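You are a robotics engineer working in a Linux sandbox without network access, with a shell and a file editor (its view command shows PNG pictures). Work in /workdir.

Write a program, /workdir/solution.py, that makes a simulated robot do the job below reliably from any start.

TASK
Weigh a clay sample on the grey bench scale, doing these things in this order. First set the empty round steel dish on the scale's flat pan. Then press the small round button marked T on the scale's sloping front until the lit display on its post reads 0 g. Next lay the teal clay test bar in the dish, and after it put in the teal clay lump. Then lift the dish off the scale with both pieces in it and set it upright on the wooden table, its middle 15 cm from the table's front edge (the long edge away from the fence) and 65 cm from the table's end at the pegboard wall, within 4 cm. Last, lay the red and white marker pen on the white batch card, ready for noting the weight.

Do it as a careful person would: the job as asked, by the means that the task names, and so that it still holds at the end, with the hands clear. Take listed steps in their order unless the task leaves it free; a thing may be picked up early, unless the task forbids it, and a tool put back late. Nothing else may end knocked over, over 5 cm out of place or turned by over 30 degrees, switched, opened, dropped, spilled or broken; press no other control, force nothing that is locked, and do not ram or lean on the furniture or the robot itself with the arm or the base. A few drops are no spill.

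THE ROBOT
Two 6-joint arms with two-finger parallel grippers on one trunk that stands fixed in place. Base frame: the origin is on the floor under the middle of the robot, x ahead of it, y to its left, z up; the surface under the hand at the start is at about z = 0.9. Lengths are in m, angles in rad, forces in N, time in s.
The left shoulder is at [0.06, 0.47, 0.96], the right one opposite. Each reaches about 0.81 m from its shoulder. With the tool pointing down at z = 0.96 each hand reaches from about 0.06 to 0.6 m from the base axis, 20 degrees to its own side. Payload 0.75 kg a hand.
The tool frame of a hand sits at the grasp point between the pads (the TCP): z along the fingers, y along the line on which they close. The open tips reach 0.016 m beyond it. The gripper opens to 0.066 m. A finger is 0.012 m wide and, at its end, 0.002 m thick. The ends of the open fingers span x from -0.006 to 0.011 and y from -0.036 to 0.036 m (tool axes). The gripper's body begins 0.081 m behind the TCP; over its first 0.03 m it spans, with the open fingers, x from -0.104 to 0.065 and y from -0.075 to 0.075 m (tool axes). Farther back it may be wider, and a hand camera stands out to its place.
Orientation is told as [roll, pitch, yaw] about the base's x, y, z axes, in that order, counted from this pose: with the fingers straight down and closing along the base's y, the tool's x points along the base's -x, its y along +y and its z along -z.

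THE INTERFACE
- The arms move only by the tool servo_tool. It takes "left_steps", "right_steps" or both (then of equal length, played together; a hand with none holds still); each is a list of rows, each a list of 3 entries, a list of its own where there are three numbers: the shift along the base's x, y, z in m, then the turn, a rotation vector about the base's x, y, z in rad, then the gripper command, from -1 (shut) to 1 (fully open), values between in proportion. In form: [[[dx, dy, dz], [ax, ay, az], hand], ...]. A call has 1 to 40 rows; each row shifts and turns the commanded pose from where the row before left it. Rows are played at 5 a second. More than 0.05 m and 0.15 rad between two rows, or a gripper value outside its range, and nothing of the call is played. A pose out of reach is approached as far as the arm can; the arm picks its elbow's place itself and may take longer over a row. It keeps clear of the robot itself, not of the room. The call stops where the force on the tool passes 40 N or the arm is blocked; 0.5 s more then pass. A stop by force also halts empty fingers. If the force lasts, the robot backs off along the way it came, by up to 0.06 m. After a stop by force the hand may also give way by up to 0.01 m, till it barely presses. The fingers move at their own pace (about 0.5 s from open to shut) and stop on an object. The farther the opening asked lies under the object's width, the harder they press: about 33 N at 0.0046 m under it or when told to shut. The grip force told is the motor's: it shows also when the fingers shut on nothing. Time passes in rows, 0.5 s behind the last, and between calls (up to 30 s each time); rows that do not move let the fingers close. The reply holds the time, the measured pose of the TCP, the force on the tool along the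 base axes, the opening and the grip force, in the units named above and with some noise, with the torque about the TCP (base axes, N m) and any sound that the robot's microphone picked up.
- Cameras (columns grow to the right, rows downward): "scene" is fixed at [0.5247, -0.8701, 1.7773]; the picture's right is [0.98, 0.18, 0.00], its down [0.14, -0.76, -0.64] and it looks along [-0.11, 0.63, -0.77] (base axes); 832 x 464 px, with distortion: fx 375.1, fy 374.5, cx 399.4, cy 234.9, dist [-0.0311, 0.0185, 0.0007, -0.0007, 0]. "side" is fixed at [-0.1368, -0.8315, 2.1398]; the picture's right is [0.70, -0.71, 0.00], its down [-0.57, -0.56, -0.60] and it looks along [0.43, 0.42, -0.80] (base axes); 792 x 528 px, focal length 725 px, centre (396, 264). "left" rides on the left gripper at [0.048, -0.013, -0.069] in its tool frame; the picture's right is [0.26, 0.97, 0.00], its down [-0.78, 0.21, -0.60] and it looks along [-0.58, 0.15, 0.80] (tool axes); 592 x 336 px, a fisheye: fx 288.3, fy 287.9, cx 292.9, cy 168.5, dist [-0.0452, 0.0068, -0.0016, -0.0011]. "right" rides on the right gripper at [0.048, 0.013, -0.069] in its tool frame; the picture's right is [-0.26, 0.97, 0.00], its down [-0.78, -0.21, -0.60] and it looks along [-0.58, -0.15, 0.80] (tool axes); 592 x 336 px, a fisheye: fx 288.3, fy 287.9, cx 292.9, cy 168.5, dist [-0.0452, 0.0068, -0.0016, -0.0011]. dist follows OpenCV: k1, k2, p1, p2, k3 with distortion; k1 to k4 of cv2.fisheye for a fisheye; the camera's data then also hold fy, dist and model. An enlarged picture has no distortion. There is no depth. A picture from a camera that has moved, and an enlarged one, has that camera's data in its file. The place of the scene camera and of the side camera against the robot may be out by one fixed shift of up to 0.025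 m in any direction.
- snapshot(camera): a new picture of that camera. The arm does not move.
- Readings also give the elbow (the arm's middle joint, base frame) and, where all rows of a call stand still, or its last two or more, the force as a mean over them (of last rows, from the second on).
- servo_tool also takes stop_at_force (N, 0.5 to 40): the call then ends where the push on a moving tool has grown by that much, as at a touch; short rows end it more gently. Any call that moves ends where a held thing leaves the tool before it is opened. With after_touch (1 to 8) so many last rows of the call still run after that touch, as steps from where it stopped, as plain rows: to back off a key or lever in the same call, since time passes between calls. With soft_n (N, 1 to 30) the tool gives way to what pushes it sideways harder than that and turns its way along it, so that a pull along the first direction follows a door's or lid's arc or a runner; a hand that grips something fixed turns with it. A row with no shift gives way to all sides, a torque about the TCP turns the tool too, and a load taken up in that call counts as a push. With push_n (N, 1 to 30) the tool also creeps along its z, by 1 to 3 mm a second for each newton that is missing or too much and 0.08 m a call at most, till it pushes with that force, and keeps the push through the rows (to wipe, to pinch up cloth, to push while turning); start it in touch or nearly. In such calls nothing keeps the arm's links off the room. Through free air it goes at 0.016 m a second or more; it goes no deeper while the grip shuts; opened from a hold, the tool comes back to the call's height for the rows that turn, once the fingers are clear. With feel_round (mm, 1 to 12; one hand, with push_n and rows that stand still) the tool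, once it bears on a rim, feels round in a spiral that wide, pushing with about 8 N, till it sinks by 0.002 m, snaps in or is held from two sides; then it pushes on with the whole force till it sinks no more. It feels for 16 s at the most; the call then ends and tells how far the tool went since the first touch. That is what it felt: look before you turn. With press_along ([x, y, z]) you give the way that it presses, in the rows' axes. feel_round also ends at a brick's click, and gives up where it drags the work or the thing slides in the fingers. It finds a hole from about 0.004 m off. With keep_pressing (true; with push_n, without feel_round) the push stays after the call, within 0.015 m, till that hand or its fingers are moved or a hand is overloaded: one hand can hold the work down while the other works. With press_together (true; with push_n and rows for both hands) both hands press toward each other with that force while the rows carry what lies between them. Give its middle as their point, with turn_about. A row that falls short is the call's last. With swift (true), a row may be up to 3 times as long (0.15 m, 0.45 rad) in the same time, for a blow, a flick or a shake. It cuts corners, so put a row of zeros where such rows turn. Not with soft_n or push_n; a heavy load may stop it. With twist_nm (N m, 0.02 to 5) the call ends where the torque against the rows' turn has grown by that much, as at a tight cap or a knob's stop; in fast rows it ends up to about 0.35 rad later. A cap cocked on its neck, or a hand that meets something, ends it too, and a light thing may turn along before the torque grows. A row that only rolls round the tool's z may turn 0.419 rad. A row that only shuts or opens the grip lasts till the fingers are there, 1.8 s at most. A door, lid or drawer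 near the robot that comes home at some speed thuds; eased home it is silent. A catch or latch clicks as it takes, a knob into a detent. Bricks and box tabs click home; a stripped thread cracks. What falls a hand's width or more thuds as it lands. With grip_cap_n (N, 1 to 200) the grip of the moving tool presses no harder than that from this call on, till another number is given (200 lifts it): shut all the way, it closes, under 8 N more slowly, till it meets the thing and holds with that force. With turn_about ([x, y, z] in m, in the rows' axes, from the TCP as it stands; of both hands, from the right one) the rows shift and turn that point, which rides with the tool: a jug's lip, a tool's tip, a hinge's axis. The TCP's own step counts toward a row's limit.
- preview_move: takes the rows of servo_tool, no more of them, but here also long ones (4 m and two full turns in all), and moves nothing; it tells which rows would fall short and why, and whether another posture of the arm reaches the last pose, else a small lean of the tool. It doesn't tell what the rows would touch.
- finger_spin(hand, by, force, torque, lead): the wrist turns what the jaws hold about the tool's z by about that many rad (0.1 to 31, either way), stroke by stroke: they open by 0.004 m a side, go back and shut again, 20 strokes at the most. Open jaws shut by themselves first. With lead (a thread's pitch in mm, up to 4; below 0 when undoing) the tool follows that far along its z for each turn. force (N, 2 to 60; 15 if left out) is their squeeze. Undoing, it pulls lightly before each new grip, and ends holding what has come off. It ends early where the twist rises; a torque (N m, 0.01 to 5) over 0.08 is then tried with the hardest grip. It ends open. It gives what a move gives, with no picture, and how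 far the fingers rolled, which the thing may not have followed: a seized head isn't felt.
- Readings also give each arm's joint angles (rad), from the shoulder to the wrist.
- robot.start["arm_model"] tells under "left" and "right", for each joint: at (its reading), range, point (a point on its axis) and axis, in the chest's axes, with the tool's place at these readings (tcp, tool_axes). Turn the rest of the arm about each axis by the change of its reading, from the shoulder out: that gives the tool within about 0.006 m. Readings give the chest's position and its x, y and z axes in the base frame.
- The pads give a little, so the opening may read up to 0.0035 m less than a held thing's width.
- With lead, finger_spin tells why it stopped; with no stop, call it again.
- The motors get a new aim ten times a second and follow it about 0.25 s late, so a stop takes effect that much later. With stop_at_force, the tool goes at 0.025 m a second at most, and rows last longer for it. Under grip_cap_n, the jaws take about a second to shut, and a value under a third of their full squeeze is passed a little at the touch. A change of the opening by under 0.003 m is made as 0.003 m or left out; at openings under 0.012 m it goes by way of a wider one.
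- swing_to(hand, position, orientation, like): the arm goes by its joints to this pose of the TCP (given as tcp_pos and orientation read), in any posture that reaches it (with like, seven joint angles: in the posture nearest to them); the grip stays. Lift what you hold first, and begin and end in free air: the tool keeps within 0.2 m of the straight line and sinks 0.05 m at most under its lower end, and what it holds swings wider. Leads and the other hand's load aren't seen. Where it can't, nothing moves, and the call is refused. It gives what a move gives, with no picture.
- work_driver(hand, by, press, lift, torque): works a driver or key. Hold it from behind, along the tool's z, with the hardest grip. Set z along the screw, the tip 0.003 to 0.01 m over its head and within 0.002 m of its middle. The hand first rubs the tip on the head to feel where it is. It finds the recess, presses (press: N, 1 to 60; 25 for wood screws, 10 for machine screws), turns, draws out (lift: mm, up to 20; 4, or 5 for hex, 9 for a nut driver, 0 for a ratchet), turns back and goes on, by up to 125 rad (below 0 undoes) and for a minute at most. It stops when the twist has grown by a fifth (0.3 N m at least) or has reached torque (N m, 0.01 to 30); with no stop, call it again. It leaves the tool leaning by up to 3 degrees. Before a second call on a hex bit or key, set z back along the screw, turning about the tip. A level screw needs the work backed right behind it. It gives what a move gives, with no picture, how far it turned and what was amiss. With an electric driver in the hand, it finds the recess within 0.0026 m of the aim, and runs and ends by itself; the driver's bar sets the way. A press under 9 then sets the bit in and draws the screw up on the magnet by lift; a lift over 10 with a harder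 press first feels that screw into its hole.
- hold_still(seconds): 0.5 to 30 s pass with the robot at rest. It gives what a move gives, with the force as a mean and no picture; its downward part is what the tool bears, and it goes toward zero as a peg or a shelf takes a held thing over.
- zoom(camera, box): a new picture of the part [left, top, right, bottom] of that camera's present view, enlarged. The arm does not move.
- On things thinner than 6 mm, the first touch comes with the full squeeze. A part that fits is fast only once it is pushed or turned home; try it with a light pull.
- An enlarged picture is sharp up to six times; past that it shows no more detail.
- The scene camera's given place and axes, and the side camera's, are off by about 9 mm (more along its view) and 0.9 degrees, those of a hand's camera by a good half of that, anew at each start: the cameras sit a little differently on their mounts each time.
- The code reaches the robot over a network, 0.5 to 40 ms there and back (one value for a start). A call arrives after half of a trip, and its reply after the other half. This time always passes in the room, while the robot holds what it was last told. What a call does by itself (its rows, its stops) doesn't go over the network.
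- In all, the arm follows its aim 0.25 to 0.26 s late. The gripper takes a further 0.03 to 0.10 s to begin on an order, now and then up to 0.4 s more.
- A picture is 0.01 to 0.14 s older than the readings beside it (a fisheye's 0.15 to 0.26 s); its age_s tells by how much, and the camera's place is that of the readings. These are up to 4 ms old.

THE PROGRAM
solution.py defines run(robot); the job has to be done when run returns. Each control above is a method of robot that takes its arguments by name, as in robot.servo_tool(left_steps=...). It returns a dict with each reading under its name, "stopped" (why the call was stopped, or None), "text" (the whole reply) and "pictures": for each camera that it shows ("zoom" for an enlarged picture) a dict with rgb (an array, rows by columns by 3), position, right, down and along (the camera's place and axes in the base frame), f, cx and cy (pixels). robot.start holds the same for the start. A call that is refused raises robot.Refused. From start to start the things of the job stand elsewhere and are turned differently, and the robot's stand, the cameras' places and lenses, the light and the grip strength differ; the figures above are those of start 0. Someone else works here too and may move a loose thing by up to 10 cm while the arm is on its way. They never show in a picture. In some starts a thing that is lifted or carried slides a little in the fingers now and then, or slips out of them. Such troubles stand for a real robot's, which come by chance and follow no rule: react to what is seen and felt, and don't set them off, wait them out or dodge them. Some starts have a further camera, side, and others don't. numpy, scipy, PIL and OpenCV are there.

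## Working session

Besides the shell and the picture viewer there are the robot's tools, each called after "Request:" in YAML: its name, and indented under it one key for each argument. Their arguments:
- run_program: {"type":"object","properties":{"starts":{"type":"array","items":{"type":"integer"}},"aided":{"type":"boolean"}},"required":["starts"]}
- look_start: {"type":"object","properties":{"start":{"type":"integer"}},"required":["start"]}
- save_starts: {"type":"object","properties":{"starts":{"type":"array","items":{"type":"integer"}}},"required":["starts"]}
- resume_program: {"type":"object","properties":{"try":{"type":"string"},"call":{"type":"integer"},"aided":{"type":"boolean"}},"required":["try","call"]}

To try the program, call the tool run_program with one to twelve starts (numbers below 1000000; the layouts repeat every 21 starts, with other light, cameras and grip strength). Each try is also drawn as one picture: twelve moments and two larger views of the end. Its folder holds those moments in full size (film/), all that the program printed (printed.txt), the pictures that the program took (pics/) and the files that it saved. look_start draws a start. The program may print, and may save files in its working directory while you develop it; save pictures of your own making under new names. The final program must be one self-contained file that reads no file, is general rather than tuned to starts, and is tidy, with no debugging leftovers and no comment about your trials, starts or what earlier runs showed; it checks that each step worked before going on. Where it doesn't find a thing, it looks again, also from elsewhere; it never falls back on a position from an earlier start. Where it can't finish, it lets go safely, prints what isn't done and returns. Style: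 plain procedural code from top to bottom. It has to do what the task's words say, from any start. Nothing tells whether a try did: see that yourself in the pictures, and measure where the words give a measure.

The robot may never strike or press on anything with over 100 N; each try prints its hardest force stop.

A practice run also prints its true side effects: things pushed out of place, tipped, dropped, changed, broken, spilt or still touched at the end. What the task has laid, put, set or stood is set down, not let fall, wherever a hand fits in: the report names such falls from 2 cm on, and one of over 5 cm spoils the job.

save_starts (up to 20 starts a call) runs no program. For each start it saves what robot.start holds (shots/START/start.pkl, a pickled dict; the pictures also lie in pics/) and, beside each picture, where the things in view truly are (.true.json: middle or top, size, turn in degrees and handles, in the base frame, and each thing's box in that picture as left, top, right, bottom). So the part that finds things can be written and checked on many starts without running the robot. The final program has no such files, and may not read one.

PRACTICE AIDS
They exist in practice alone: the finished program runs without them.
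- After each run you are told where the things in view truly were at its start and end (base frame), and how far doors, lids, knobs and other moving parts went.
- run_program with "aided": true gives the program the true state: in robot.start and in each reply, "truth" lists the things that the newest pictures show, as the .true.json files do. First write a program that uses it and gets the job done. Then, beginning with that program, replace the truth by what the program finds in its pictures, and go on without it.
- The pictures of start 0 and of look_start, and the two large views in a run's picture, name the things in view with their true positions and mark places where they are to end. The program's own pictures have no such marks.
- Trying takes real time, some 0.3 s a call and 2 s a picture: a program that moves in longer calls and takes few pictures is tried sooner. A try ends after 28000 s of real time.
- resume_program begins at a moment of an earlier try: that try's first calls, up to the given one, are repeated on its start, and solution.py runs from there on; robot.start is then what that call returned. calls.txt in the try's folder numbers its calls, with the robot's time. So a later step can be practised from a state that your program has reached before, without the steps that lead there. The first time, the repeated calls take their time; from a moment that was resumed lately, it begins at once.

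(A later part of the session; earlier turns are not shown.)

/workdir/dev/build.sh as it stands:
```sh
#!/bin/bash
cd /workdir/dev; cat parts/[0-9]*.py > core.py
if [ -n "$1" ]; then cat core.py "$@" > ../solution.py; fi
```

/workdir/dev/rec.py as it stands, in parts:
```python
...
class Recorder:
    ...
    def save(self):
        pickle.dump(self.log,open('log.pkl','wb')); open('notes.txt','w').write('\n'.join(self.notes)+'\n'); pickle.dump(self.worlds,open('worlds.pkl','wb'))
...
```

```bash
cd /workdir/dev; sed -n 1480,1965p core.py
```

```text
    return (z > 0.05) & (np.abs(x) < 0.052 + spare) & (np.abs(y) < 0.092 + spare)


def pan_cost(world, spots, costs):
    """For the spots on the pan: how hard it is to fill the dish there and to take it to its goal."""
    onward = dish_routes(costs, contents_cost(loaded(world, 0.0)), goal_cost(world, spots)).min(1)
    cost = np.full(len(spots), np.inf)
    for k in np.flatnonzero(on_pan(world, spots)):
        future = dict(world, dish=spots[k])
        filling = 0.0 if world["bar"] is None else transfer_cost(future, "bar", *bar_places(future, 0.0)).min()
        off_middle = ((to_scale(world["scale"], spots[k])[:2] / [0.04, 0.07]) ** 2).sum()
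        cost[k] = min(onward[k], 30) + 2 * min(filling, 30) + 0.7 * off_middle
    return cost


def dish_targets(spots, to_go):
    """All spots in all turns, with the cost to go from there for each place of the grip on the rim."""
    index = np.arange(len(YAWS))
    return with_yaws(spots, YAWS), np.swapaxes(to_go[:, index - index[:, None]], 0, 1).reshape(len(index), -1)


def goal_targets(world):
    spots, costs = dish_spots(world)
    return dish_targets(spots, dish_routes(costs, contents_cost(world), goal_cost(world, spots)))


def with_hovering(targets, cost):
    """Adds the same targets a little higher, at a cost, for where the fingers do not fit in lower."""
    heights = np.array([0, 0.007, 0.014, 0.022, 0.032])
    raised_targets = targets + heights[:, None, None] * [0, 0, 1, 0, 0]
    return raised_targets.reshape(-1, 5), (cost + 400 * heights[:, None] + np.zeros(len(targets))).ravel()


def lump_places(world, count):
    """The roomiest places for the lump in the dish, and their cost."""
    places = np.concatenate([radius * RING for radius in (0.027, 0.033, 0.039)])
    places = world["dish"] + places + (DISH_FLOOR + HALF_SIZE["lump"][2]) * UP
    room = room_distance(without(world, "lump"), places, ("table", "pan"))
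    best = np.argsort(-room)[:count]
    return places[best], beyond(-room[best], -0.025, 0.003)


def in_all_turns(places, cost):
    return with_hovering(with_yaws(places, YAWS), np.repeat(cost, len(YAWS)))


def onward_costs(world, futures):
    """How hard it will be to take the dish to its goal, for each way in which the clay may lie in it."""
    spots, costs = dish_spots(world)
    return np.minimum([dish_routes(costs, contents_cost(w), goal_cost(world, spots))[0] for w in futures], 30)


def lump_targets(world):
    """Places in the dish that leave room for the fingers on the rim."""
    places, cost = lump_places(world, 30)
    return in_all_turns(places, cost + onward_costs(world, [dict(world, lump=np.r_[p, 0]) for p in places])[:, 0])


def bar_places(world, cost):
    poses = np.concatenate([with_yaws([loaded(world, yaw)["bar"]], yaw + YAWS[::12]) for yaw in YAWS])
    return with_hovering(poses, np.repeat(cost + 0 * YAWS, 2))


def bar_targets(world):
    """Places at one side of the dish that leave room for the lump, and for the fingers on the rim."""
    cost = onward_costs(world, [loaded(world, 0.0)])[0]
    if world["lump"] is not None and not in_dish(world, "lump"):
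        futures = [dict(loaded(world, yaw), lump=world["lump"]) for yaw in YAWS]
        cost += [min(transfer_cost(w, "lump", *in_all_turns(*lump_places(w, 6))).min(), 30) for w in futures]
    return bar_places(world, cost)


def pen_targets(world):
    """Places on the card, best in its middle and along it."""
    offsets = pose_grid(*np.linspace(-PEN_LEEWAY, PEN_LEEWAY, 5).T, [0.001 + HALF_SIZE["pen"][2]])
    cost = 2 * ((offsets[:, :2] / PEN_LEEWAY) ** 2).sum(1)[:, None] + 2 * np.sin(YAWS) ** 2
    return with_yaws(posed(world["card"], offsets), world["card"][3] + YAWS), cost.ravel()


def laying_targets(world, name):
    """The poses in which the bar, the lump or the pen may be laid, and their cost."""
    if name == "bar":
        return bar_targets(world)
    if name == "lump":
        return lump_targets(world)
    return pen_targets(world)


def with_hops(world, name, targets, extra):
    """Where no grip does well at both ends, adds free places on the table at which to change the grip."""
    if transfer_cost(world, name, targets, extra).min() < extra.min() + 2 * HOP_COST:
        return targets, extra
    grips, rest = grip_table(name), without(world, name)
    places = pose_grid(world["front"] + np.arange(0.08, 0.4, 0.07), world["scale"][1] + np.arange(-0.56, 0.5, 0.07),
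                       [TABLE_Z + HALF_SIZE[name][2]])
    places = places[room_distance(rest, places, ["table"]) > HALF_SIZE[name][0] + 0.025]
    if world["card"] is not None:
        places = places[thing_distance("card", world["card"], places) > HALF_SIZE[name][0] + 0.01]
    stops = with_yaws(places, YAWS)
    onward = np.full(len(stops), np.inf)
    for hand in SHOULDER:
        release = (grip_costs(rest, hand, grips, targets, "release") + extra[:, None]).min(0) + grips["cost"]
        if np.isfinite(release).any():
            onward = np.minimum(onward, (grip_costs(rest, hand, grips, stops, "take") + release).min(1))
    return np.r_[targets, stops], np.r_[extra, onward + HOP_COST]


def carry_path(world, hand, grip, origin, target, level):
    ends = [reach(world, hand, raised(hand, tcp, axes, RISE), axes)[0]
            for tcp, axes in (grip_pose(grip, origin), grip_pose(grip, target))]
    return free_path(world, hand, *ends, grip["release"], level)


def failed_cost(world, name, axes):
    """A cost for tool poses that are like those in which the thing was missed or lost before."""
    return sum(2 * np.exp(-((axes - failed) ** 2).sum((-1, -2)) / 0.1) for failed in world["failed"][name])


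def choose_move(world, name, targets, extra):
    """The best hand, grip, pose to take the thing in and target, with a clear way between; or None."""
    grips, (origins, own), rest = grip_table(name), holds(world, name), without(world, name)
    own = own + failed_cost(world, name, grip_pose(grips, origins[:, None])[1])
    extra = np.broadcast_to(extra, (len(origins), len(targets)))
    totals = []
    for hand in SHOULDER:
        q = [reach(world, hand, *grip_pose(grips, poses[:, None]))[0][..., 5] for poses in (origins, targets)]
        taking = grip_costs(rest, hand, grips, origins, "take") + own + grips["cost"]
        release = grip_costs(rest, hand, grips, targets, "release") if np.isfinite(taking).any() else 0.0
        totals.append(taking[:, None] + release + extra[..., None] + 0.15 * np.abs(q[0][:, None] - q[1]))
    totals = np.array(totals)
    for _ in range(25):
        h, o, t, g = np.unravel_index(totals.argmin(), totals.shape)
        if np.isinf(totals[h, o, t, g]):
            break
        hand, grip = list(SHOULDER)[h], {key: values[g] for key, values in grips.items()}
        if carry_path(rest, hand, grip, origins[o], targets[t], name == "dish"):
            return hand, grip, origins[o], targets[t]
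        totals[h, o, np.abs(targets[:, 3] - targets[t, 3]) < 0.01, g] = np.inf
    return None


# ---------------------------------------------------------------- taking, carrying and setting down

BASE = {"bar": "dish", "lump": "dish", "pen": "card"}


def well_seen(world, name, pictures):
    """Whether one of the pictures has a free view of the place where a thing is noted."""
    place = world[name]
    marks = place + DISH_RIM * RING + DISH_HEIGHT * UP if name == "dish" else posed(place, corners(HALF_SIZE[name]))
    return any(in_sight(world, picture, marks).mean() > 0.7 for picture in pictures)


def has_moved(world, name):
    """Whether the fixed cameras show a thing at a new place, which is then noted."""
    before, pictures = world[name], fixed_pictures(world)
    if not find(world, name, pictures, before, 0.01) and find(world, name, pictures, before):
        if np.linalg.norm(world[name][:2] - before[:2]) > 0.015 and well_seen(world, name, pictures):
            return True
    world[name] = world["last"][name] = before
    return False


def seen_shift(world, hand, name):
    """Looks at a thing again; gives its small shift (x, y, z, yaw, cant), or None if it is not there any more."""
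    before, picture, shift = world[name], snapshot(world, hand), np.zeros(5)
    if not well_seen(world, name, [picture]):
        return None if has_moved(world, name) else shift
    if not find(world, name, [picture], before, 0.003):
        return None
    shift[:3] = world[name][:3] - before[:3]
    if name in ("bar", "pen"):
        shift[3] = (world[name][3] - before[3] + np.pi / 2) % np.pi - np.pi / 2
    return shift if np.linalg.norm(shift[:3]) < 0.012 and abs(shift[3]) < 0.2 else None


def lift(world, hand):
    tcp, axes = true_pose(world, hand)
    vertical(world, hand, tcp, axes, [0.015, 0.03, 0.045, RISE])
    settle(world, hand, raised(hand, tcp, axes, RISE), axes, 0.008, 2)


def take(world, hand, name, grip, origin):
    """Grips a thing, once a look from above has shown it still there; gives its pose, or None."""
    tcp, axes = grip_pose(grip, origin)
    open_fingers(world, hand, HANDLING[name]["take"])
    shift = seen_shift(world, hand, name) if travel(world, hand, raised(hand, tcp, axes, RISE), axes) else None
    if shift is None or not reach(world, hand, *grip_pose(grip, origin + shift))[1]:
        return None
    tcp, axes = grip_pose(grip, origin + shift)
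    blocked = (settle(world, hand, raised(hand, tcp, axes, 0.045), axes)
               or vertical(world, hand, tcp, axes, [0.03, 0.012])
               or settle(world, hand, tcp, axes, 0.0015, 3))
    if not blocked and np.linalg.norm(true_pose(world, hand)[0] - tcp) < 0.009:
        set_fingers(world, hand, 0.0, grip_cap_n=HANDLING[name]["squeeze"])
        if has_load(world, hand):
            return origin + shift
        set_fingers(world, hand, HANDLING[name]["take"], grip_cap_n=200)
    lift(world, hand)
    return None


def carry(world, hand, name, grip, target, base):
    """Brings a held thing over a target, which follows the base that it is to lie on; gives that target, or None."""
    for _ in range(3):
        tcp, axes = grip_pose(grip, target)
        if not travel(world, hand, raised(hand, tcp, axes, RISE), axes, name == "dish"):
            return None
        if base is None or not has_moved(world, base):
            return target
        targets, cost = laying_targets(world, name)
        grips = {key: value[None] for key, value in grip.items()}
        cost = cost + grip_costs(world, hand, grips, targets, "release")[:, 0]
        if np.isinf(cost).all():
            return None
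        target = targets[cost.argmin()]
    return None


def touch_down(world, hand, name):
    """Lowers a held thing till it rests."""
    for _ in range(6):
        before = true_pose(world, hand)[0]
        press_on(world, hand, -UP, HANDLING[name]["push"])
        if not has_load(world, hand) or np.linalg.norm(true_pose(world, hand)[0] - before) < 0.002:
            return


def set_down(world, hand, name, grip, target):
    """Lowers a held thing on its target; if it meets something on the way, it is lifted again."""
    tcp, axes = grip_pose(grip, target)
    if not settle(world, hand, raised(hand, tcp, axes, 0.04), axes):
        settle(world, hand, tcp + 0.012 * UP, axes, 0.003, 2)
        if has_load(world, hand):
            touch_down(world, hand, name)
            if true_pose(world, hand)[0][2] - tcp[2] < HANDLING[name]["slide"]:
                return True
    vertical(world, hand, tcp, axes, [RISE])
    return False


def let_go(world, hand, name):
    opening = max(world["reply"][hand + "_width"] + 0.01, HANDLING[name]["release"] * (name in ("dish", "pen")))
    set_fingers(world, hand, min(opening, OPEN), grip_cap_n=200)
    world["load"][hand] = None


def move(world, name, targets, cost):
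    """One go at moving a thing to the best of its targets, or else back, with a look at where it has ended."""
    plan = choose_move(world, name, targets, cost)
    if plan is None:
        world[name] = None
        world["fallen"].discard(name)
        return
    hand, grip, origin, target = plan
    park(world, other(hand))
    way = grip_pose(grip, origin)[1]
    origin = take(world, hand, name, grip, origin)
    if origin is None:
        world[name] = None
        world["failed"][name].append(way)
        return
    cargo = {thing: (world[thing][:3] - origin[:3]) @ about(2, origin[3]) for thing in with_contents(world, name)}
    world.update(dict.fromkeys(cargo))
    world["load"][hand] = grip["release"]
    lift(world, hand)
    is_down = False
    for place, base in ((target, BASE.get(name)), (origin, None)):
        if not is_down and has_load(world, hand):
            place = carry(world, hand, name, grip, place, base)
            is_down = place is not None and set_down(world, hand, name, grip, place)
    world["fallen"].discard(name)
    if not is_down and has_load(world, hand):
        touch_down(world, hand, name)
    elif not is_down:
        print(f"The {name} has slipped out of the fingers.")
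        world["fallen"].add(name)
        world["failed"][name].append(way)
    tcp, axes = true_pose(world, hand)
    for thing, place in cargo.items():
        x, y, z = tcp + axes @ grip["axes"].T @ (place - grip["tcp"])
        world["last"][thing] = np.array([x, y, min(z, TABLE_Z + PAN_TOP)])
    let_go(world, hand, name)
    lift(world, hand)
    check_round(world, hand, world["last"][name])


# ---------------------------------------------------------------- setting the scale to zero

def find_button(world, picture, guess):
    """The middle of the dark button on the scale's slope, near a guess; or None."""
    patch = plane_grid((-0.035, -0.035), (0.0355, 0.0355), 0.001, 0.0)
    grid = guess + patch @ (about(2, world["scale"][2]) @ about(1, -np.arcsin(BUTTON_AXIS[0]))).T
    radius, pixels = np.linalg.norm(patch, axis=-1), project(picture, grid)
    inside, around = (radius < 0.0085) * 1.0, ((radius > 0.0115) & (radius < 0.015)) * 1.0
    level = np.log(sample(picture["rgb"].astype(np.float32), pixels).mean(-1) + 10)
    score = cv2.filter2D(level, -1, around / around.sum() - inside / inside.sum())
    score *= (radius < 0.02) & shrunk(sample(clear_of_robot(world, picture), pixels) > 0.5, 25)
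    return grid[np.unravel_index(score.argmax(), score.shape)] if score.max() > 0.25 else None


def largest_outline(mask):
    contours, _ = cv2.findContours(mask.astype(np.uint8), cv2.RETR_EXTERNAL, cv2.CHAIN_APPROX_NONE)
    return max(contours, key=cv2.contourArea, default=np.zeros((1, 1, 2), np.int32))


def display_reads_zero(world, picture):
    """Whether the whole green window is in view and shows two signs, the first a ring with one tall hole."""
    step = 0.0005
    patch = plane_grid((-0.04, -0.075), (0.04, 0.075), step, 0.0)
    view = sample(picture["rgb"], project(picture, from_scale(world["scale"], DISPLAY - patch[..., ::-1])))
    left, top, width, height = cv2.boundingRect(largest_outline(shrunk(grown(chroma(view)[..., 1] < -1, 9), 9)))
    level = view[top:top + height, left:left + width].mean(-1)
    if width * step < 0.085:
        return False
    _, labels, stats, _ = cv2.connectedComponentsWithStats((level > 0.6 * level.max()).astype(np.uint8))
    signs = [k for k in np.argsort(stats[:, 0]) if k > 0 and stats[k, 3] * step > 0.012]
    if len(signs) != 2:
        return False
    ring = labels == signs[0]
    hole = cv2.fillPoly(np.zeros(ring.shape, np.uint8), [largest_outline(ring)], 1) & ~ring
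    wide, tall = stats[signs[0], 2:4]
    return bool(wide < 0.9 * tall and cv2.boundingRect(largest_outline(hole))[3] > 0.45 * tall)


def press_button(world, hand, axes, force):
    """Presses T with the shut fingertips, once the hand camera has shown it; tells whether it clicked."""
    guess, way = from_scale(world["scale"], BUTTON), axes[:, 2]
    open_fingers(world, hand, OPEN)
    if not travel(world, hand, guess - axes @ FINGER_TIP - 0.055 * way, axes):
        return False
    button = find_button(world, snapshot(world, hand), guess)
    if button is None:
        return False
    tcp = button - axes @ FINGER_TIP
    set_fingers(world, hand, 0.0)
    if not settle(world, hand, tcp - 0.025 * way, axes) and not settle(world, hand, tcp - 0.012 * way, axes, 0.0015):
        press_on(world, hand, way, force)
    clicked = "click" in str(world["reply"].get("heard"))
    settle(world, hand, tcp - 0.055 * way, axes, 0.008, 2)
    open_fingers(world, hand, OPEN)
    return clicked


def tare(world):
    """Presses T, each time a little harder and with the hand turned otherwise, till the display reads 0 g."""
    facing = about(2, world["scale"][2])
    axes = tool_axes(world["scale"][2], np.arcsin(BUTTON_AXIS[0]), YAWS)
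    tcp = from_scale(world["scale"], BUTTON - 0.03 * BUTTON_AXIS) - axes @ FINGER_TIP
    costs = {}
    for hand in SHOULDER:
        q, cost = posture_cost(world, hand, tcp, axes)
        costs[hand] = cost + 0.2 * np.abs(q[:, 5]) + gap_cost(arm_clearance(world, hand, q, hand_balls(OPEN)))
    hand = min(costs, key=lambda h: costs[h].min())
    park(world, other(hand))
    clicks = 0
    for roll, force, aside in zip(np.argsort(costs[hand])[::2], (4, 7, 10), (0.0, 0.3, -0.3)):
        clicks += press_button(world, hand, axes[roll], force)
        pictures = look_at(world, hand, from_scale(world["scale"], DISPLAY), unit(facing @ [1, aside, 0]), 0.22)
        world["tared"] = any(display_reads_zero(world, picture) for picture in pictures)
        if world["tared"]:
            return
    if clicks > 1:
        print("The display could not be read, but the T button has clicked.")
        world["tared"] = True


# ---------------------------------------------------------------- the job

DISH_ON_PAN = "set the dish on the pan"
ZERO = "set the display to 0 g"
BAR_IN_DISH = "lay the bar in the dish"
LUMP_IN_DISH = "put the lump in the dish"
DISH_ON_TABLE = "set the dish on the table"
PEN_ON_CARD = "lay the pen on the card"

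# The things whose places a step needs; the last of them is the one that it moves.
NEEDS = {DISH_ON_PAN: ["dish"], ZERO: [], BAR_IN_DISH: ["dish", "bar"], LUMP_IN_DISH: ["dish", "lump"],
         DISH_ON_TABLE: ["dish"], PEN_ON_CARD: ["card", "pen"]}
MOST_GOES = {DISH_ON_PAN: 6, ZERO: 2, BAR_IN_DISH: 7, LUMP_IN_DISH: 7, DISH_ON_TABLE: 8, PEN_ON_CARD: 7}


def is_done(world, step):
    """Checks a step by where its things were last seen; what has fallen still has to be set down."""
    if step == ZERO:
        return world["tared"]
    if NEEDS[step][-1] in world["fallen"]:
        return False
    if step == DISH_ON_PAN:
        return on_pan(world, world["dish"], 0.03 if world["tared"] else 0.0)
    if step == BAR_IN_DISH:
        ends = posed(world["bar"], corners(HALF_SIZE["bar"]))
        return (np.linalg.norm(ends[:, :2] - world["dish"][:2], axis=1) < DISH_RIM).all()
    if step == LUMP_IN_DISH:
        return in_dish(world, "lump")
    if step == DISH_ON_TABLE:
        return np.linalg.norm(world["dish"] - goal_place(world)) < 0.027
    offset = (world["pen"][:3] - world["card"][:3]) @ about(2, world["card"][3])
    return (np.abs(offset[:2]) < PEN_LEEWAY + 0.007).all()


def set_dish_on_pan(world):
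    """Moves the dish, from hand to hand if need be, to a spot on the pan where it can be filled."""
    world["tared"] = world["tared"] and in_dish(world, "bar")
    for _ in range(4):
        spots, costs = dish_spots(world)
        finish = pan_cost(world, spots, costs)
        to_go = dish_routes(costs, contents_cost(world), finish)
        if finish[0] < to_go[0, 0] + 3 and "dish" not in world["fallen"]:
            return
        move(world, "dish", *dish_targets(spots, to_go))
        if not locate(world, "dish"):
            return


def work_on(world, step):
    if step == DISH_ON_PAN:
        set_dish_on_pan(world)
    elif step == ZERO:
        tare(world)
    elif step == DISH_ON_TABLE:
        move(world, "dish", *goal_targets(world))
    else:
        name = NEEDS[step][-1]
        move(world, name, *with_hops(world, name, *laying_targets(world, name)))


def all_found(world, step):
    return all(world[name] is not None for name in NEEDS[step])


def open_steps(world, steps):
    """The steps from the first one on that is not done, or whose things are not to be found."""
    for k, step in enumerate(steps):
        if not all(locate(world, name) for name in NEEDS[step]) or not is_done(world, step):
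            return steps[k:]
    return []


def work_through(world, steps):
    """Works on the first step that is not done, till all are; gives the steps that it had to give up."""
    goes = dict(MOST_GOES)
    left = open_steps(world, steps)
    while left and goes[left[0]] and all_found(world, left[0]):
        step = left[0]
        goes[step] -= 1
        for name in NEEDS[step]:
            confirm(world, name)
        if open_steps(world, steps)[:1] == [step] and all_found(world, step):
            work_on(world, step)
        left = open_steps(world, steps)
    return left


def look_again(world):
    """With the hands clear, forgets the place of whatever the fixed cameras do not show there."""
    park(world, SHOULDER)
    pictures = fixed_pictures(world)
    for name in ("dish", "pen", "card"):
        find(world, name, pictures, world[name], 0.01)


def do_job(world):
    """Does the steps in their order; gives those that are not done."""
    if not look_round(world):
        return list(NEEDS)
    left = work_through(world, [DISH_ON_PAN, ZERO, BAR_IN_DISH, LUMP_IN_DISH])
    if left:
        return left + [DISH_ON_TABLE, PEN_ON_CARD]
    lasting = [BAR_IN_DISH, LUMP_IN_DISH, DISH_ON_TABLE, PEN_ON_CARD]
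    left = work_through(world, lasting)
    if left:
        return left
    look_again(world)
    return work_through(world, lasting)


def run(robot):
    world = dict.fromkeys(THINGS)
    world.update(robot=robot, reply=robot.start, calibration=np.zeros(len(CALIBRATION_SPREAD)),
                 opening=dict.fromkeys(SHOULDER, OPEN), load=dict.fromkeys(SHOULDER),
                 wood={}, last={}, clutter=UNSEEN_CLUTTER,
                 fallen=set(), failed={name: [] for name in THINGS}, tared=False)
    left = do_job(world)
    park(world, SHOULDER)
    print("Not done: " + "; ".join(left) + "." if left else "The job is done.")
```

```bash
cd /workdir/dev; cat rec.py; cat nt.sh; ./build.sh rec.py; ls
```

```text
# ---- development only
import pickle, time, sys, traceback
np.set_printoptions(precision=4,suppress=True,linewidth=200)
TRUE_NAMES=dict(bar='clay test bar',lump='clay lump',pen='marker pen',card='batch card',dish='steel parts dish')
NO_SIDE=False
class Recorder:
    def __init__(self, robot):
        if NO_SIDE: robot.start['pictures'].pop('side',None)
        self.robot=robot; self.start=robot.start; self.Refused=robot.Refused; self.log=[('start',{},self.slim(robot.start))]; self.notes=[]; self.truth={}; self.worlds=[]; self.t0=time.time()
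    def slim(self,r):
        r=dict(r); r.pop('text',None)
        r['pictures']={k:dict(p,rgb=cv2.imencode('.png',p['rgb'])[1]) for k,p in r.get('pictures',{}).items()}
        return r
    def note(self,*a): self.notes.append('%3d %4.0fs '%(len(self.log)-1,time.time()-self.t0)+' '.join(str(x) for x in a))
    def __getattr__(self,name):
        def call(**kw):
            r=getattr(self.robot,name)(**kw); self.log.append((name,kw,self.slim(r)))
            for t in r.get('truth',[]) or []: self.truth[t['name']]=t
            if r.get('stopped'): self.note('STOPPED',r['stopped'])
            for k,v in r.items():
                if 'reach' in k or 'sound' in k or 'heard' in k: self.note('!!',k,v)
            return r
        return call
    def save(self):
        pickle.dump(self.log,open('log.pkl','wb')); open('notes.txt','w').write('\n'.join(self.notes)+'\n'); pickle.dump(self.worlds,open('worlds.pkl','wb'))
def _trace(fn,describe):
    inner=globals()[fn]
    def outer(world,*a,**k):
        R=world['robot']; n=len(R.log)-1
        if fn in('find','find_button','display_reads_zero','choose_move'): R.worlds.append((n,fn,[x for x in a if isinstance(x,(str,float,np.ndarray)) and np.size(x)<10],{key:(dict(v) if isinstance(v,dict) else v) for key,v in world.items() if key not in('robot','reply','fixed')}))
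        out=inner(world,*a,**k)
        try: R.note(fn,'(from %d)'%n,describe(world,out,*a,**k))
        except Exception as e: R.note(fn,'describe failed',repr(e))
        return out
    outer.__name__=fn; globals()[fn]=outer
def _find(w,out,name,pictures,near=None,radius=0):
    t=w['robot'].truth.get(TRUE_NAMES[name])
    err='' if not t or not out else 'err mm %s'%np.round((w[name][:2]-t['centre'][:2])*1000,1)+(' yaw %.0f'%((np.degrees(w[name][3])-t['yaw']+90)%180-90) if name!='dish' else '')
    return '%s %s %s'%(name,w[name],err)+(' TRUE %s yaw %s tilt %s'%(t['centre'],t['yaw'],t.get('tilt')) if t else '')
def _move(w,out,name,*a):
    if out is None: return name+' NONE'
    hand,grip,o,t=out
    return '%s %s tilt %.0f roll %d tcp %s stretch %.3f/%.3f from %s to %s'%(name,hand,np.degrees(np.arccos(-grip['axes'][2,2])),grip['axes'][1,1]<0,grip['tcp'],*[reach(w,hand,*grip_pose(grip,p))[2] for p in (o,t)],o,t)
def _err(w,out,hand,tcp,axes,*a):
    p,f=true_pose(w,hand); return '%s off mm %s deg %s force %s'%(out,np.round((p-tcp)*1000,1),np.round(np.degrees(turn_vector(f@axes.T)),1),np.round(w['reply'][hand+'_force'],1))
_trace('find',_find); _trace('choose_move',_move); _trace('settle',_err); _trace('travel',_err)
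_trace('press_on',lambda w,out,hand,way,force:'%s way %s push %s tcp %s force %s width %.4f'%(out,np.round(unit(way),2),force,true_pose(w,hand)[0],np.round(w['reply'][hand+'_force'],1),w['reply'][hand+'_width']))
_trace('has_moved',lambda w,out,name:(name,out)); _trace('set_down',lambda w,out,hand,name,grip,target:'%s z over %.4f'%(out,true_pose(w,hand)[0][2]-grip_pose(grip,target)[0][2]))
_trace('first_look',lambda w,out:(out,w['scale']))
_trace('set_fingers',lambda w,out,hand,opening,**k:'%.3f -> %.4f force %.1f'%(opening,w['reply'][hand+'_width'],w['reply'][hand+'_gripper_force']))
_trace('look_round',lambda w,out:'scale %s front %s end %s clutter %s'%(w['scale'],w.get('front'),w['end'],np.array(w['clutter'])))
for _n in ('find_button','display_reads_zero'):
    if _n in globals(): _trace(_n,lambda w,out,*a:out)
_run=run
def run(robot):
    robot=Recorder(robot)
    try: _run(robot)
    except Exception: print(traceback.format_exc()[-900:])
    finally: robot.save()
#!/bin/bash
# nt.sh run from to : short notes
sed -e 's/stopped in row \([0-9]*\) (\([a-z]*\) hand): the force on the tool passed its limit at \([0-9]*\) N (the readings are from after the stop); the commanded pose is now the measured one/F\3@\1/' -e 's/; the commanded pose is now the measured one//' -e 's/ TRUE.*//' -e 's/ \+/ /g' -e 's/ deg \[[^]]*\]//' /workdir/runs/$1/notes.txt | awk -v a=${2:-0} -v b=${3:-9999} '$1>=a && $1<=b {$2=""; print}' | cut -c1-150 | grep -v "${4:-settle.*None\|set_fingers.*force 0\.[0-9]\|travel.*True\|press_on.*None\|has_moved.*False}"
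D.pkl
_e.py
_w.py
build.sh
common.py
core.py
core_old.py
e1.py
e1b.py
ed.py
elib.py
exp1.py
exp2.py
exp3.py
final_v1.py
final_v2.py
fit.pkl
kin.py
layouts.pkl
lin.pkl
lint.py
mkexp.py
nt.sh
parts
parts_v1
parts_v2
parts_v3
parts_v4
rec.py
reg.py
sh.py
t1.py
t10.py
t11.py
t12.py
t13.py
t14.py
t15.py
t16.py
t17.py
t18.py
t19.py
t2.py
t20.py
t21.py
t22.py
t23.py
t24.py
t25.py
t26.py
t27.py
t28.py
t29.py
t3.py
t30.py
t31.py
t4.py
t40.py
t41.py
t42.py
t43.py
t44.py
t45.py
t46.py
t47.py
t48.py
t49.py
t5.py
t50.py
t51.py
t52.py
t53.py
t54.py
t55.py
t56.py
t57.py
t58.py
t59.py
t6.py
t60.py
t61.py
t62.py
t63.py
t64.py
t65.py
t66.py
t67.py
t7.py
t70.py
t71.py
t71_0.pkl
t71_1.pkl
t72.py
t72_0.pkl
t72_1.pkl
t73.py
t74.py
t75.py
t76.py
t76_0.pkl
t76_1.pkl
t77.py
t78.py
t79.py
t8.py
t80.py
t80_0.pkl
t80_1.pkl
t81.py
t82.py
t83.py
t84.py
t84_0.pkl
t84_1.pkl
t85.py
t9.py
```

Request:
run_program:
  starts: [7010]
  aided: true

```text
start 7010: the program ran to its end; ended at 857 s after 446 calls; force stops 0; side effects: none; picture: runs/035_start7010/film.png
truly, at the start (base frame, m): steel parts dish middle [0.755, 0.325, 0.921], turned -173.0 degrees; bench scale pan top [0.621, -0.06, 1.005], turned -90.0 degrees; bench scale tare button middle [0.457, -0.12, 0.964], slid to -0.0 (shut 0.0, open 0.002); clay test bar middle [0.581, -0.398, 0.912], turned -79.0 degrees; clay lump middle [0.543, -0.275, 0.909], turned -104.0 degrees; marker pen middle [0.7, -0.5, 0.909], turned -110.0 degrees; batch card middle [0.805, -0.32, 0.901], turned 128.0 degrees; bench scale middle [0.601, -0.06, 1.11], turned -90.0 degrees
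truly, at the end (base frame, m): steel parts dish middle [0.417, 0.234, 0.921], turned 115.0 degrees; bench scale pan top [0.621, -0.06, 1.005], turned -90.0 degrees; bench scale tare button middle [0.457, -0.12, 0.964], slid to -0.0 (shut 0.0, open 0.002); clay test bar middle [0.418, 0.238, 0.926], turned 168.0 degrees; clay lump middle [0.403, 0.203, 0.923], turned -141.0 degrees; marker pen middle [0.788, -0.313, 0.912], turned -158.0 degrees; batch card middle [0.806, -0.32, 0.901], turned 128.0 degrees
truly, parts that move: bench scale tare button slides from 0 (shut) to 2 (open) mm: -0 at the start, -0 to 2 on the way, -0 at the end
The pen has slipped out of the fingers.
The job is done.
```

```bash
cd /workdir/dev; ./nt.sh 035_start7010 90 260 | head -70; ls ../runs/034_start7010/film; cat t80.py | head -50
```

```text
94  set_down (from 90) True z over -0.0054
101  find (from 101) dish [0.36 0.1886 0.9 ] err mm [-0. 2.6]
101  choose_move (from 101) dish right tilt 40 roll 1 tcp [-0.0036 0.069 0.03 ] stretch 0.567/0.511 from [0.36 0.1886 0.9 2.0944 0. ] to [ 0.5835 -0.1
110  find (from 110) dish None
110  find (from 110) dish [0.4358 0.2306 0.9 ] err mm [-0.2 0.6]
110  has_moved (from 106) ('dish', True)
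114  find (from 114) dish [0.4374 0.2321 0.9 ] err mm [1.4 2.1]
114  choose_move (from 114) dish left tilt 19 roll 1 tcp [-0.003 0.0698 0.0316] stretch 0.501/0.462 from [0.4374 0.2321 0.9 2.618 0. ] to [0.359 0.187
123  find (from 123) dish [0.4372 0.2316 0.9 ] err mm [1.2 1.6]
131  set_fingers (from 130) 0.000 -> 0.0040 force 28.6
140  set_down (from 136) True z over -0.0020
147  find (from 147) dish [0.3589 0.1887 0.9 ] err mm [0.9 2.7]
147  choose_move (from 147) dish right tilt 40 roll 0 tcp [0.0036 0.069 0.03 ] stretch 0.565/0.517 from [0.3589 0.1887 0.9 3.4034 0. ] to [ 0.5835 -0.
156  find (from 156) dish [0.3583 0.1903 0.9 ] err mm [0.3 4.3]
165  set_fingers (from 164) 0.000 -> 0.0040 force 28.7
178  set_down (from 170) True z over -0.0029
185  find (from 185) dish [ 0.5869 -0.1269 1.005 ] err mm [6.9 7.1]
189  find_button (from 189) [ 0.4593 -0.1156 0.9665]
190  set_fingers (from 189) 0.000 -> 0.0000 force 21.4
194  !! heard click
201  display_reads_zero (from 201) True
204  find (from 204) dish [ 0.5873 -0.1252 1.005 ] err mm [7.3 8.8]
207  find (from 207) bar [ 0.5866 -0.3893 0.9125 1.7696] err mm [5.6 8.7] yaw 0
207  choose_move (from 207) bar right tilt 43 roll 1 tcp [-0.0049 -0. 0.0046] stretch 0.567/0.570 from [ 0.5866 -0.3893 0.9125 1.7696 0. ] to [ 0.5873
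211  find (from 211) bar [ 0.5898 -0.3889 0.9125 1.7834] err mm [8.8 9.1] yaw 1
218  set_fingers (from 217) 0.000 -> 0.0295 force 14.4
228  find (from 228) dish [ 0.5826 -0.1271 1.005 ] err mm [2.6 6.9]
233  set_down (from 228) True z over -0.0025
240  find (from 240) dish [ 0.5863 -0.1255 1.005 ] err mm [7.3 8.5]
240  find (from 240) bar [ 0.5838 -0.1198 1.031 0.0616] err mm [6.8 7.2] yaw 3
243  find (from 243) dish [ 0.5861 -0.1239 1.005 ] err mm [ 7.1 10.1]
243  find (from 243) bar [ 0.5818 -0.1199 1.031 0.0547] err mm [4.8 7.1] yaw 2
246  find (from 246) lump [ 0.5499 -0.2691 0.909 1.4661] err mm [6.9 5.9] yaw 8
246  choose_move (from 246) lump right tilt 27 roll 1 tcp [-0.0064 -0. 0.0082] stretch 0.509/0.580 from [ 0.5499 -0.2691 0.909 1.4661 0. ] to [ 0.576 
251  find (from 251) lump [ 0.5503 -0.268 0.909 1.5708] err mm [7.3 7. ] yaw 14
255  set_fingers (from 254) 0.000 -> 0.0353 force 14.1
00_0s.png
01_13s.png
02_35s.png
03_52s.png
04_76s.png
05_98s.png
06_159s.png
07_195s.png
08_253s.png
09_311s.png
10_390s.png
11_454s.png
from common import *
import core as C, core_old as D, sys, glob
cv2.setNumThreads(1)
NAMES=dict(bar='clay test bar',lump='clay lump',pen='marker pen',card='batch card')
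out=[]
for path in sorted(glob.glob('/workdir/runs/02[45]_*'))[int(sys.argv[1])::2]:
    P,W,log=run_world(path,C)
    for n,fn,a,w in W:
        if fn!='find' or a[0]=='dish' or len(a)<3 or n not in P or P[n]['camera'] not in C.SHOULDER: continue
        t=None
        for i in range(n,0,-1):
            t=next((x for x in log[i][2].get('truth',[]) or [] if x['name']==NAMES[a[0]]),None)
            if t: break
        if t is None or np.linalg.norm(np.array(t['centre'])[:2]-a[1][:2])>0.05: continue
        r=[]
        for M in (D,C):
            fits=[]; inner=M.fit_shape
            def spy(*x):
                f=inner(*x); fits.append(f[1]); return f
            M.fit_shape=spy
            pose=M.find_shape(dict(w),[dict(P[n],cache={})],a[0],a[1],a[2]); M.fit_shape=inner
            r.append((None if pose is None else pose[:2]-np.array(t['centre'])[:2],max(fits,default=0)))
        out.append((path[-12:],n,a[0],r))
pickle.dump(out,open('t80_%s.pkl'%sys.argv[1],'wb'))
```

```bash
cd /workdir/runs/034_start7010; python -c "
from PIL import Image
import glob
fs=['pics/161_right.png','pics/166_right.png','pics/182_right.png','pics/189_right.png','pics/192_right.png','pics/195_right.png']
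W=Image.new('RGB',(592*3,336*((len(fs)+2)//3)))
for i,f in enumerate(fs): W.paste(Image.open(f),(592*(i%3),336*(i//3)))
W.save('/tmp/m.png')"
```

```text
(no output)
```

View /tmp/m.png

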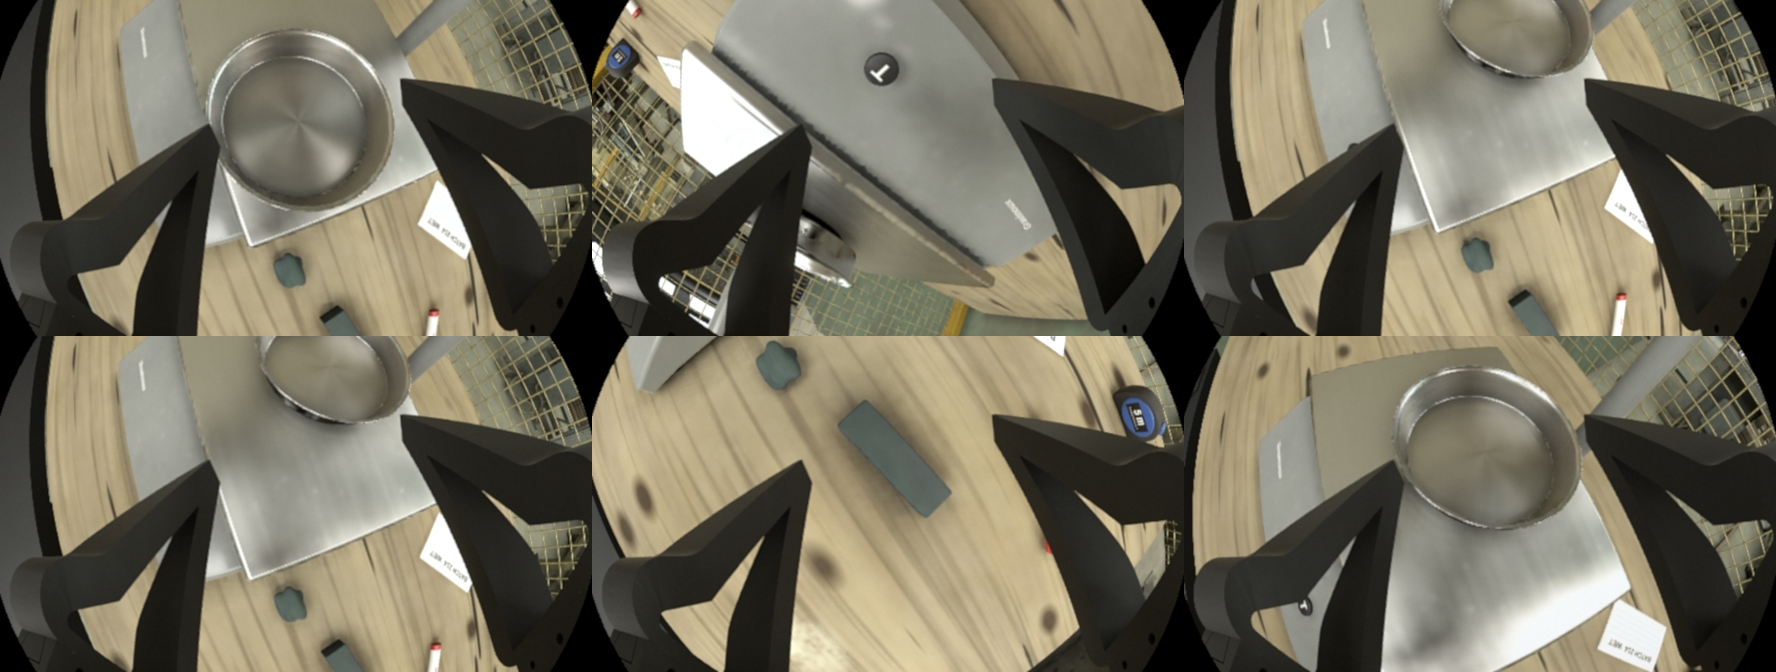

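```bash
cd /workdir/dev; cat common.py | sed -n 1,200p | grep -n "def run_world" -A22; sed -n 1010,1180p core.py
```

```text
62:def run_world(path,C):
63-    """pictures (corrected) by call index, and the world snapshots of a traced run"""
64-    log=read_log(path); W=pickle.load(open(path+'/worlds.pkl','rb')); cal=W[-1][3]['calibration']
65-    P={p['call']:C.corrected(p,cal) for p in log_pictures(log,C) if p['call']>0}
66-    return P,W,log
67-def draw(C,p,pts,col,im=None,r=1):
68-    im=p['rgb'].copy() if im is None else im
69-    for u in C.project(p,np.asarray(pts).reshape(-1,3)):
70-        if u[0]>-999: cv2.circle(im,(int(round(u[0])),int(round(u[1]))),r,col,-1)
71-    return im
72-def dish_pts(C,b):
73-    a=np.linspace(0,2*np.pi,48); o=np.c_[np.cos(a),np.sin(a),0*a]
74-    return np.r_[b+C.DISH_RIM*o+[0,0,C.DISH_HEIGHT],b+0.065*o+[0,0,0.001]]


def grip_value(opening):
    return float(np.clip(2 * opening / OPEN - 1, -1, 1))


def send(world, hand, rows, **options):
    """Plays rows in as many calls as they need; gives the reason if one was stopped."""
    for first in range(0, len(rows), 40):
        try:
            world["reply"] = world["robot"].servo_tool(**{hand + "_steps": rows[first:first + 40]}, **options)
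        except world["robot"].Refused as refusal:
            return f"refused: {refusal}"
        if world["reply"]["stopped"]:
            return world["reply"]["stopped"]
    return None


def follow(world, hand, path, speed):
    """Moves along a path of true joint angles from where the arm is, with a soft start and stop."""
    motors = path - joint_offsets(world, hand)
    tcp, axes, _ = arm_pose(hand, motors)
    shifts = np.linalg.norm(np.diff(tcp, axis=0), axis=1)
    turns = np.linalg.norm(turn_vector(axes[1:] @ np.swapaxes(axes[:-1], 1, 2)), axis=1)
    swings = np.abs(np.diff(motors, axis=0)).max(1)
    length = np.r_[0, np.cumsum(np.maximum(shifts, np.maximum(turns, swings) / 4) + 1e-9)]
    count = int(np.ceil(length[-1] / (0.2 * speed))) + 2
    pace = np.minimum(np.minimum(np.arange(1, count + 1), np.arange(count, 0, -1)), 3)
    places = np.r_[0, np.cumsum(pace)] / pace.sum() * length[-1]
    tcp, axes, _ = arm_pose(hand, np.stack([np.interp(places, length, joint) for joint in motors.T], 1))
    turns = turn_vector(axes[1:] @ np.swapaxes(axes[:-1], 1, 2))
    grip = grip_value(world["opening"][hand])
    return send(world, hand, [[s.tolist(), t.tolist(), grip] for s, t in zip(np.diff(tcp, axis=0), turns)])


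def straight(world, hand, tcp, axes, speed=0.06):
    """Moves the tool straight from where it is to a pose near by."""
    here, facing = true_pose(world, hand)
    part = np.linspace(0, 1, 9)[:, None]
    path, _ = arm_joints(hand, here + part * (tcp - here), turn(part * turn_vector(axes @ facing.T)) @ facing)
    return follow(world, hand, np.unwrap(path, axis=0), speed)


def settle(world, hand, tcp, axes, within=0.002, rounds=4):
    """Takes out what the soft joints have left of the way to a pose."""
    for _ in range(rounds):
        here, facing = true_pose(world, hand)
        if np.linalg.norm(tcp - here) < within and np.linalg.norm(turn_vector(axes @ facing.T)) < 12 * within:
            break
        stopped = straight(world, hand, tcp, axes)
        if stopped:
            return stopped
    return None


def vertical(world, hand, tcp, axes, rises):
    """Moves the tool through the given heights over a pose."""
    path = [arm_joints(hand, raised(hand, tcp, axes, rise), axes)[0] for rise in rises]
    return follow(world, hand, np.unwrap([true_joints(world, hand)] + path, axis=0), 0.05)


def press_on(world, hand, way, force):
    """Lets the tool creep along a direction till it pushes with that force."""
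    still = [[0, 0, 0], [0, 0, 0], grip_value(world["opening"][hand])]
    return send(world, hand, [still] * 22, push_n=force, press_along=unit(way).tolist())


def has_load(world, hand):
    """Whether the shut fingers hold something; after a stop they first get the time to close."""
    if world["reply"]["stopped"]:
        set_fingers(world, hand, 0.0)
    return world["reply"][hand + "_width"] > 0.0012


def travel(world, hand, tcp, axes, level=False):
    """Takes the hand, and what it holds, to a pose by a clear way; tells whether it got there."""
    end, possible, _ = reach(world, hand, tcp, axes)
    load = world["load"][hand]
    balls = hand_balls(world["opening"][hand]) if load is None else load
    for speed in np.array([1, 0.5, 0.3]) * (0.14 if load is None else 0.1):
        route = free_path(world, hand, true_joints(world, hand), end, balls, level) if possible else None
        if route is None or (load is not None and not has_load(world, hand)):
            return False
        if not any(follow(world, hand, leg(hand, true_joints(world, hand), q, level), speed) for q in route[1:]):
            return True
    return False


def park(world, hands):
    """Brings hands back to their rest, out of the way of the other arm and of the cameras."""
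    for hand in hands:
        if np.linalg.norm(true_pose(world, hand)[0] - park_pose(hand)[0]) > 0.05:
            travel(world, hand, *park_pose(hand))


def other(hand):
    return [name for name in SHOULDER if name != hand]


def set_fingers(world, hand, opening, **options):
    world["opening"][hand] = opening
    return send(world, hand, [[[0, 0, 0], [0, 0, 0], grip_value(opening)]], **options)


def open_fingers(world, hand, opening):
    """Sets the empty fingers, at the hand's rest if there is no room for that where they are."""
    if opening != world["opening"][hand]:
        if arm_clearance(world, hand, true_joints(world, hand), hand_balls(opening)) < 0.006:
            park(world, [hand])
        set_fingers(world, hand, opening)


def tagged(world, picture, camera):
    """A picture with its camera's name, told place and arm readings, and corrected."""
    arms = {hand: read_joints(world["reply"], hand) for hand in SHOULDER}
    balls = {hand: hand_balls(world["reply"][hand + "_width"]) if load is None else load
             for hand, load in world["load"].items()}
    told = (np.array(picture["position"]), camera_axes(picture))
    picture = dict(picture, camera=camera, told=told, joints=arms.get(camera), arms=arms, balls=balls, cache={})
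    return corrected(picture, world["calibration"])


def snapshot(world, camera):
    """A new picture, taken once the arms have come to rest."""
    world["reply"] = world["robot"].hold_still(seconds=0.7)
    return tagged(world, world["robot"].snapshot(camera=camera)["pictures"][camera], camera)


def fixed_pictures(world):
    return [snapshot(world, camera) for camera in world["robot"].start["pictures"] if camera not in SHOULDER]


# ---------------------------------------------------------------- first look round

# Per pose: distance from the shoulder, y away from the scale, height, and heading (away from the
# scale), tilt and roll of the tool in degrees.
SURVEY_POSES = [(0.33, 0.30, 1.15, 0, 0, 0), (0.40, 0.38, 1.08, 0, -10, -75), (0.60, 0.38, 1.05, 0, 35, -70),
                (0.46, 0.42, 1.07, -70, 25, 0), (0.54, 0.33, 1.04, 0, 15, 0), (0.65, 0.34, 1.04, 0, 42, 60),
                (0.45, 0.28, 1.07, 0, 0, 80), (0.44, 0.38, 1.09, 70, 25, 20)]
UNSEEN_CLUTTER = [(0.6, 0.0, 2.0, 0.075)]  # till the table has been looked over, all of it counts as taken


def survey_pictures(world, hand, poses):
    """Hand pictures of the bare table on that hand's side of the scale, from unlike postures."""
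    side = np.sign(SHOULDER[hand][1])
    pictures = []
    park(world, other(hand))
    open_fingers(world, hand, OPEN)
    for distance, away, z, heading, tilt, roll in poses:
        dy = np.clip(world["scale"][1] + side * away - SHOULDER[hand][1], -0.8 * distance, 0.8 * distance)
        dx = np.sqrt(distance ** 2 - dy ** 2)
        tcp = np.array([SHOULDER[hand][0] + dx, SHOULDER[hand][1] + dy, z])
        axes = tool_axes(np.arctan2(dy, dx) + side * np.radians(heading), np.radians(tilt), side * np.radians(roll))
        q, possible, _ = reach(world, hand, tcp, axes)
        if possible and arm_clearance(world, hand, q, hand_balls(OPEN)) > 0.03 and travel(world, hand, tcp, axes):
            pictures.append(snapshot(world, hand))
    return pictures


def look_at(world, hand, point, direction, distance):
    """A list of one hand picture of a point, seen in about that direction; empty if no pose allows it."""
    side = np.sign(SHOULDER[hand][1])
    heading, tilt, roll, farther = pose_grid(YAWS, np.radians(np.arange(0, 76, 15)), YAWS[::2], (1, 1.3, 1.6)).T
    axes = tool_axes(heading, tilt, roll)
    sight = axes @ unit(np.array([-0.46, 0.12 * side, 0.89]))
    tcp = point - distance * farther[:, None] * sight - axes @ [0.048, -0.013 * side, -0.069]
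    q, cost = posture_cost(world, hand, tcp, axes)
    cost += 16 * (1 - sight @ direction) + 4 * (farther - 1) + 0.25 * np.abs(q - true_joints(world, hand)).sum(-1)
    best = np.argsort(cost)[:600]
    best = best[np.isfinite(cost[best]) & (arm_clearance(world, hand, q[best], hand_balls(OPEN)) > 0.06)]
    park(world, other(hand))
```

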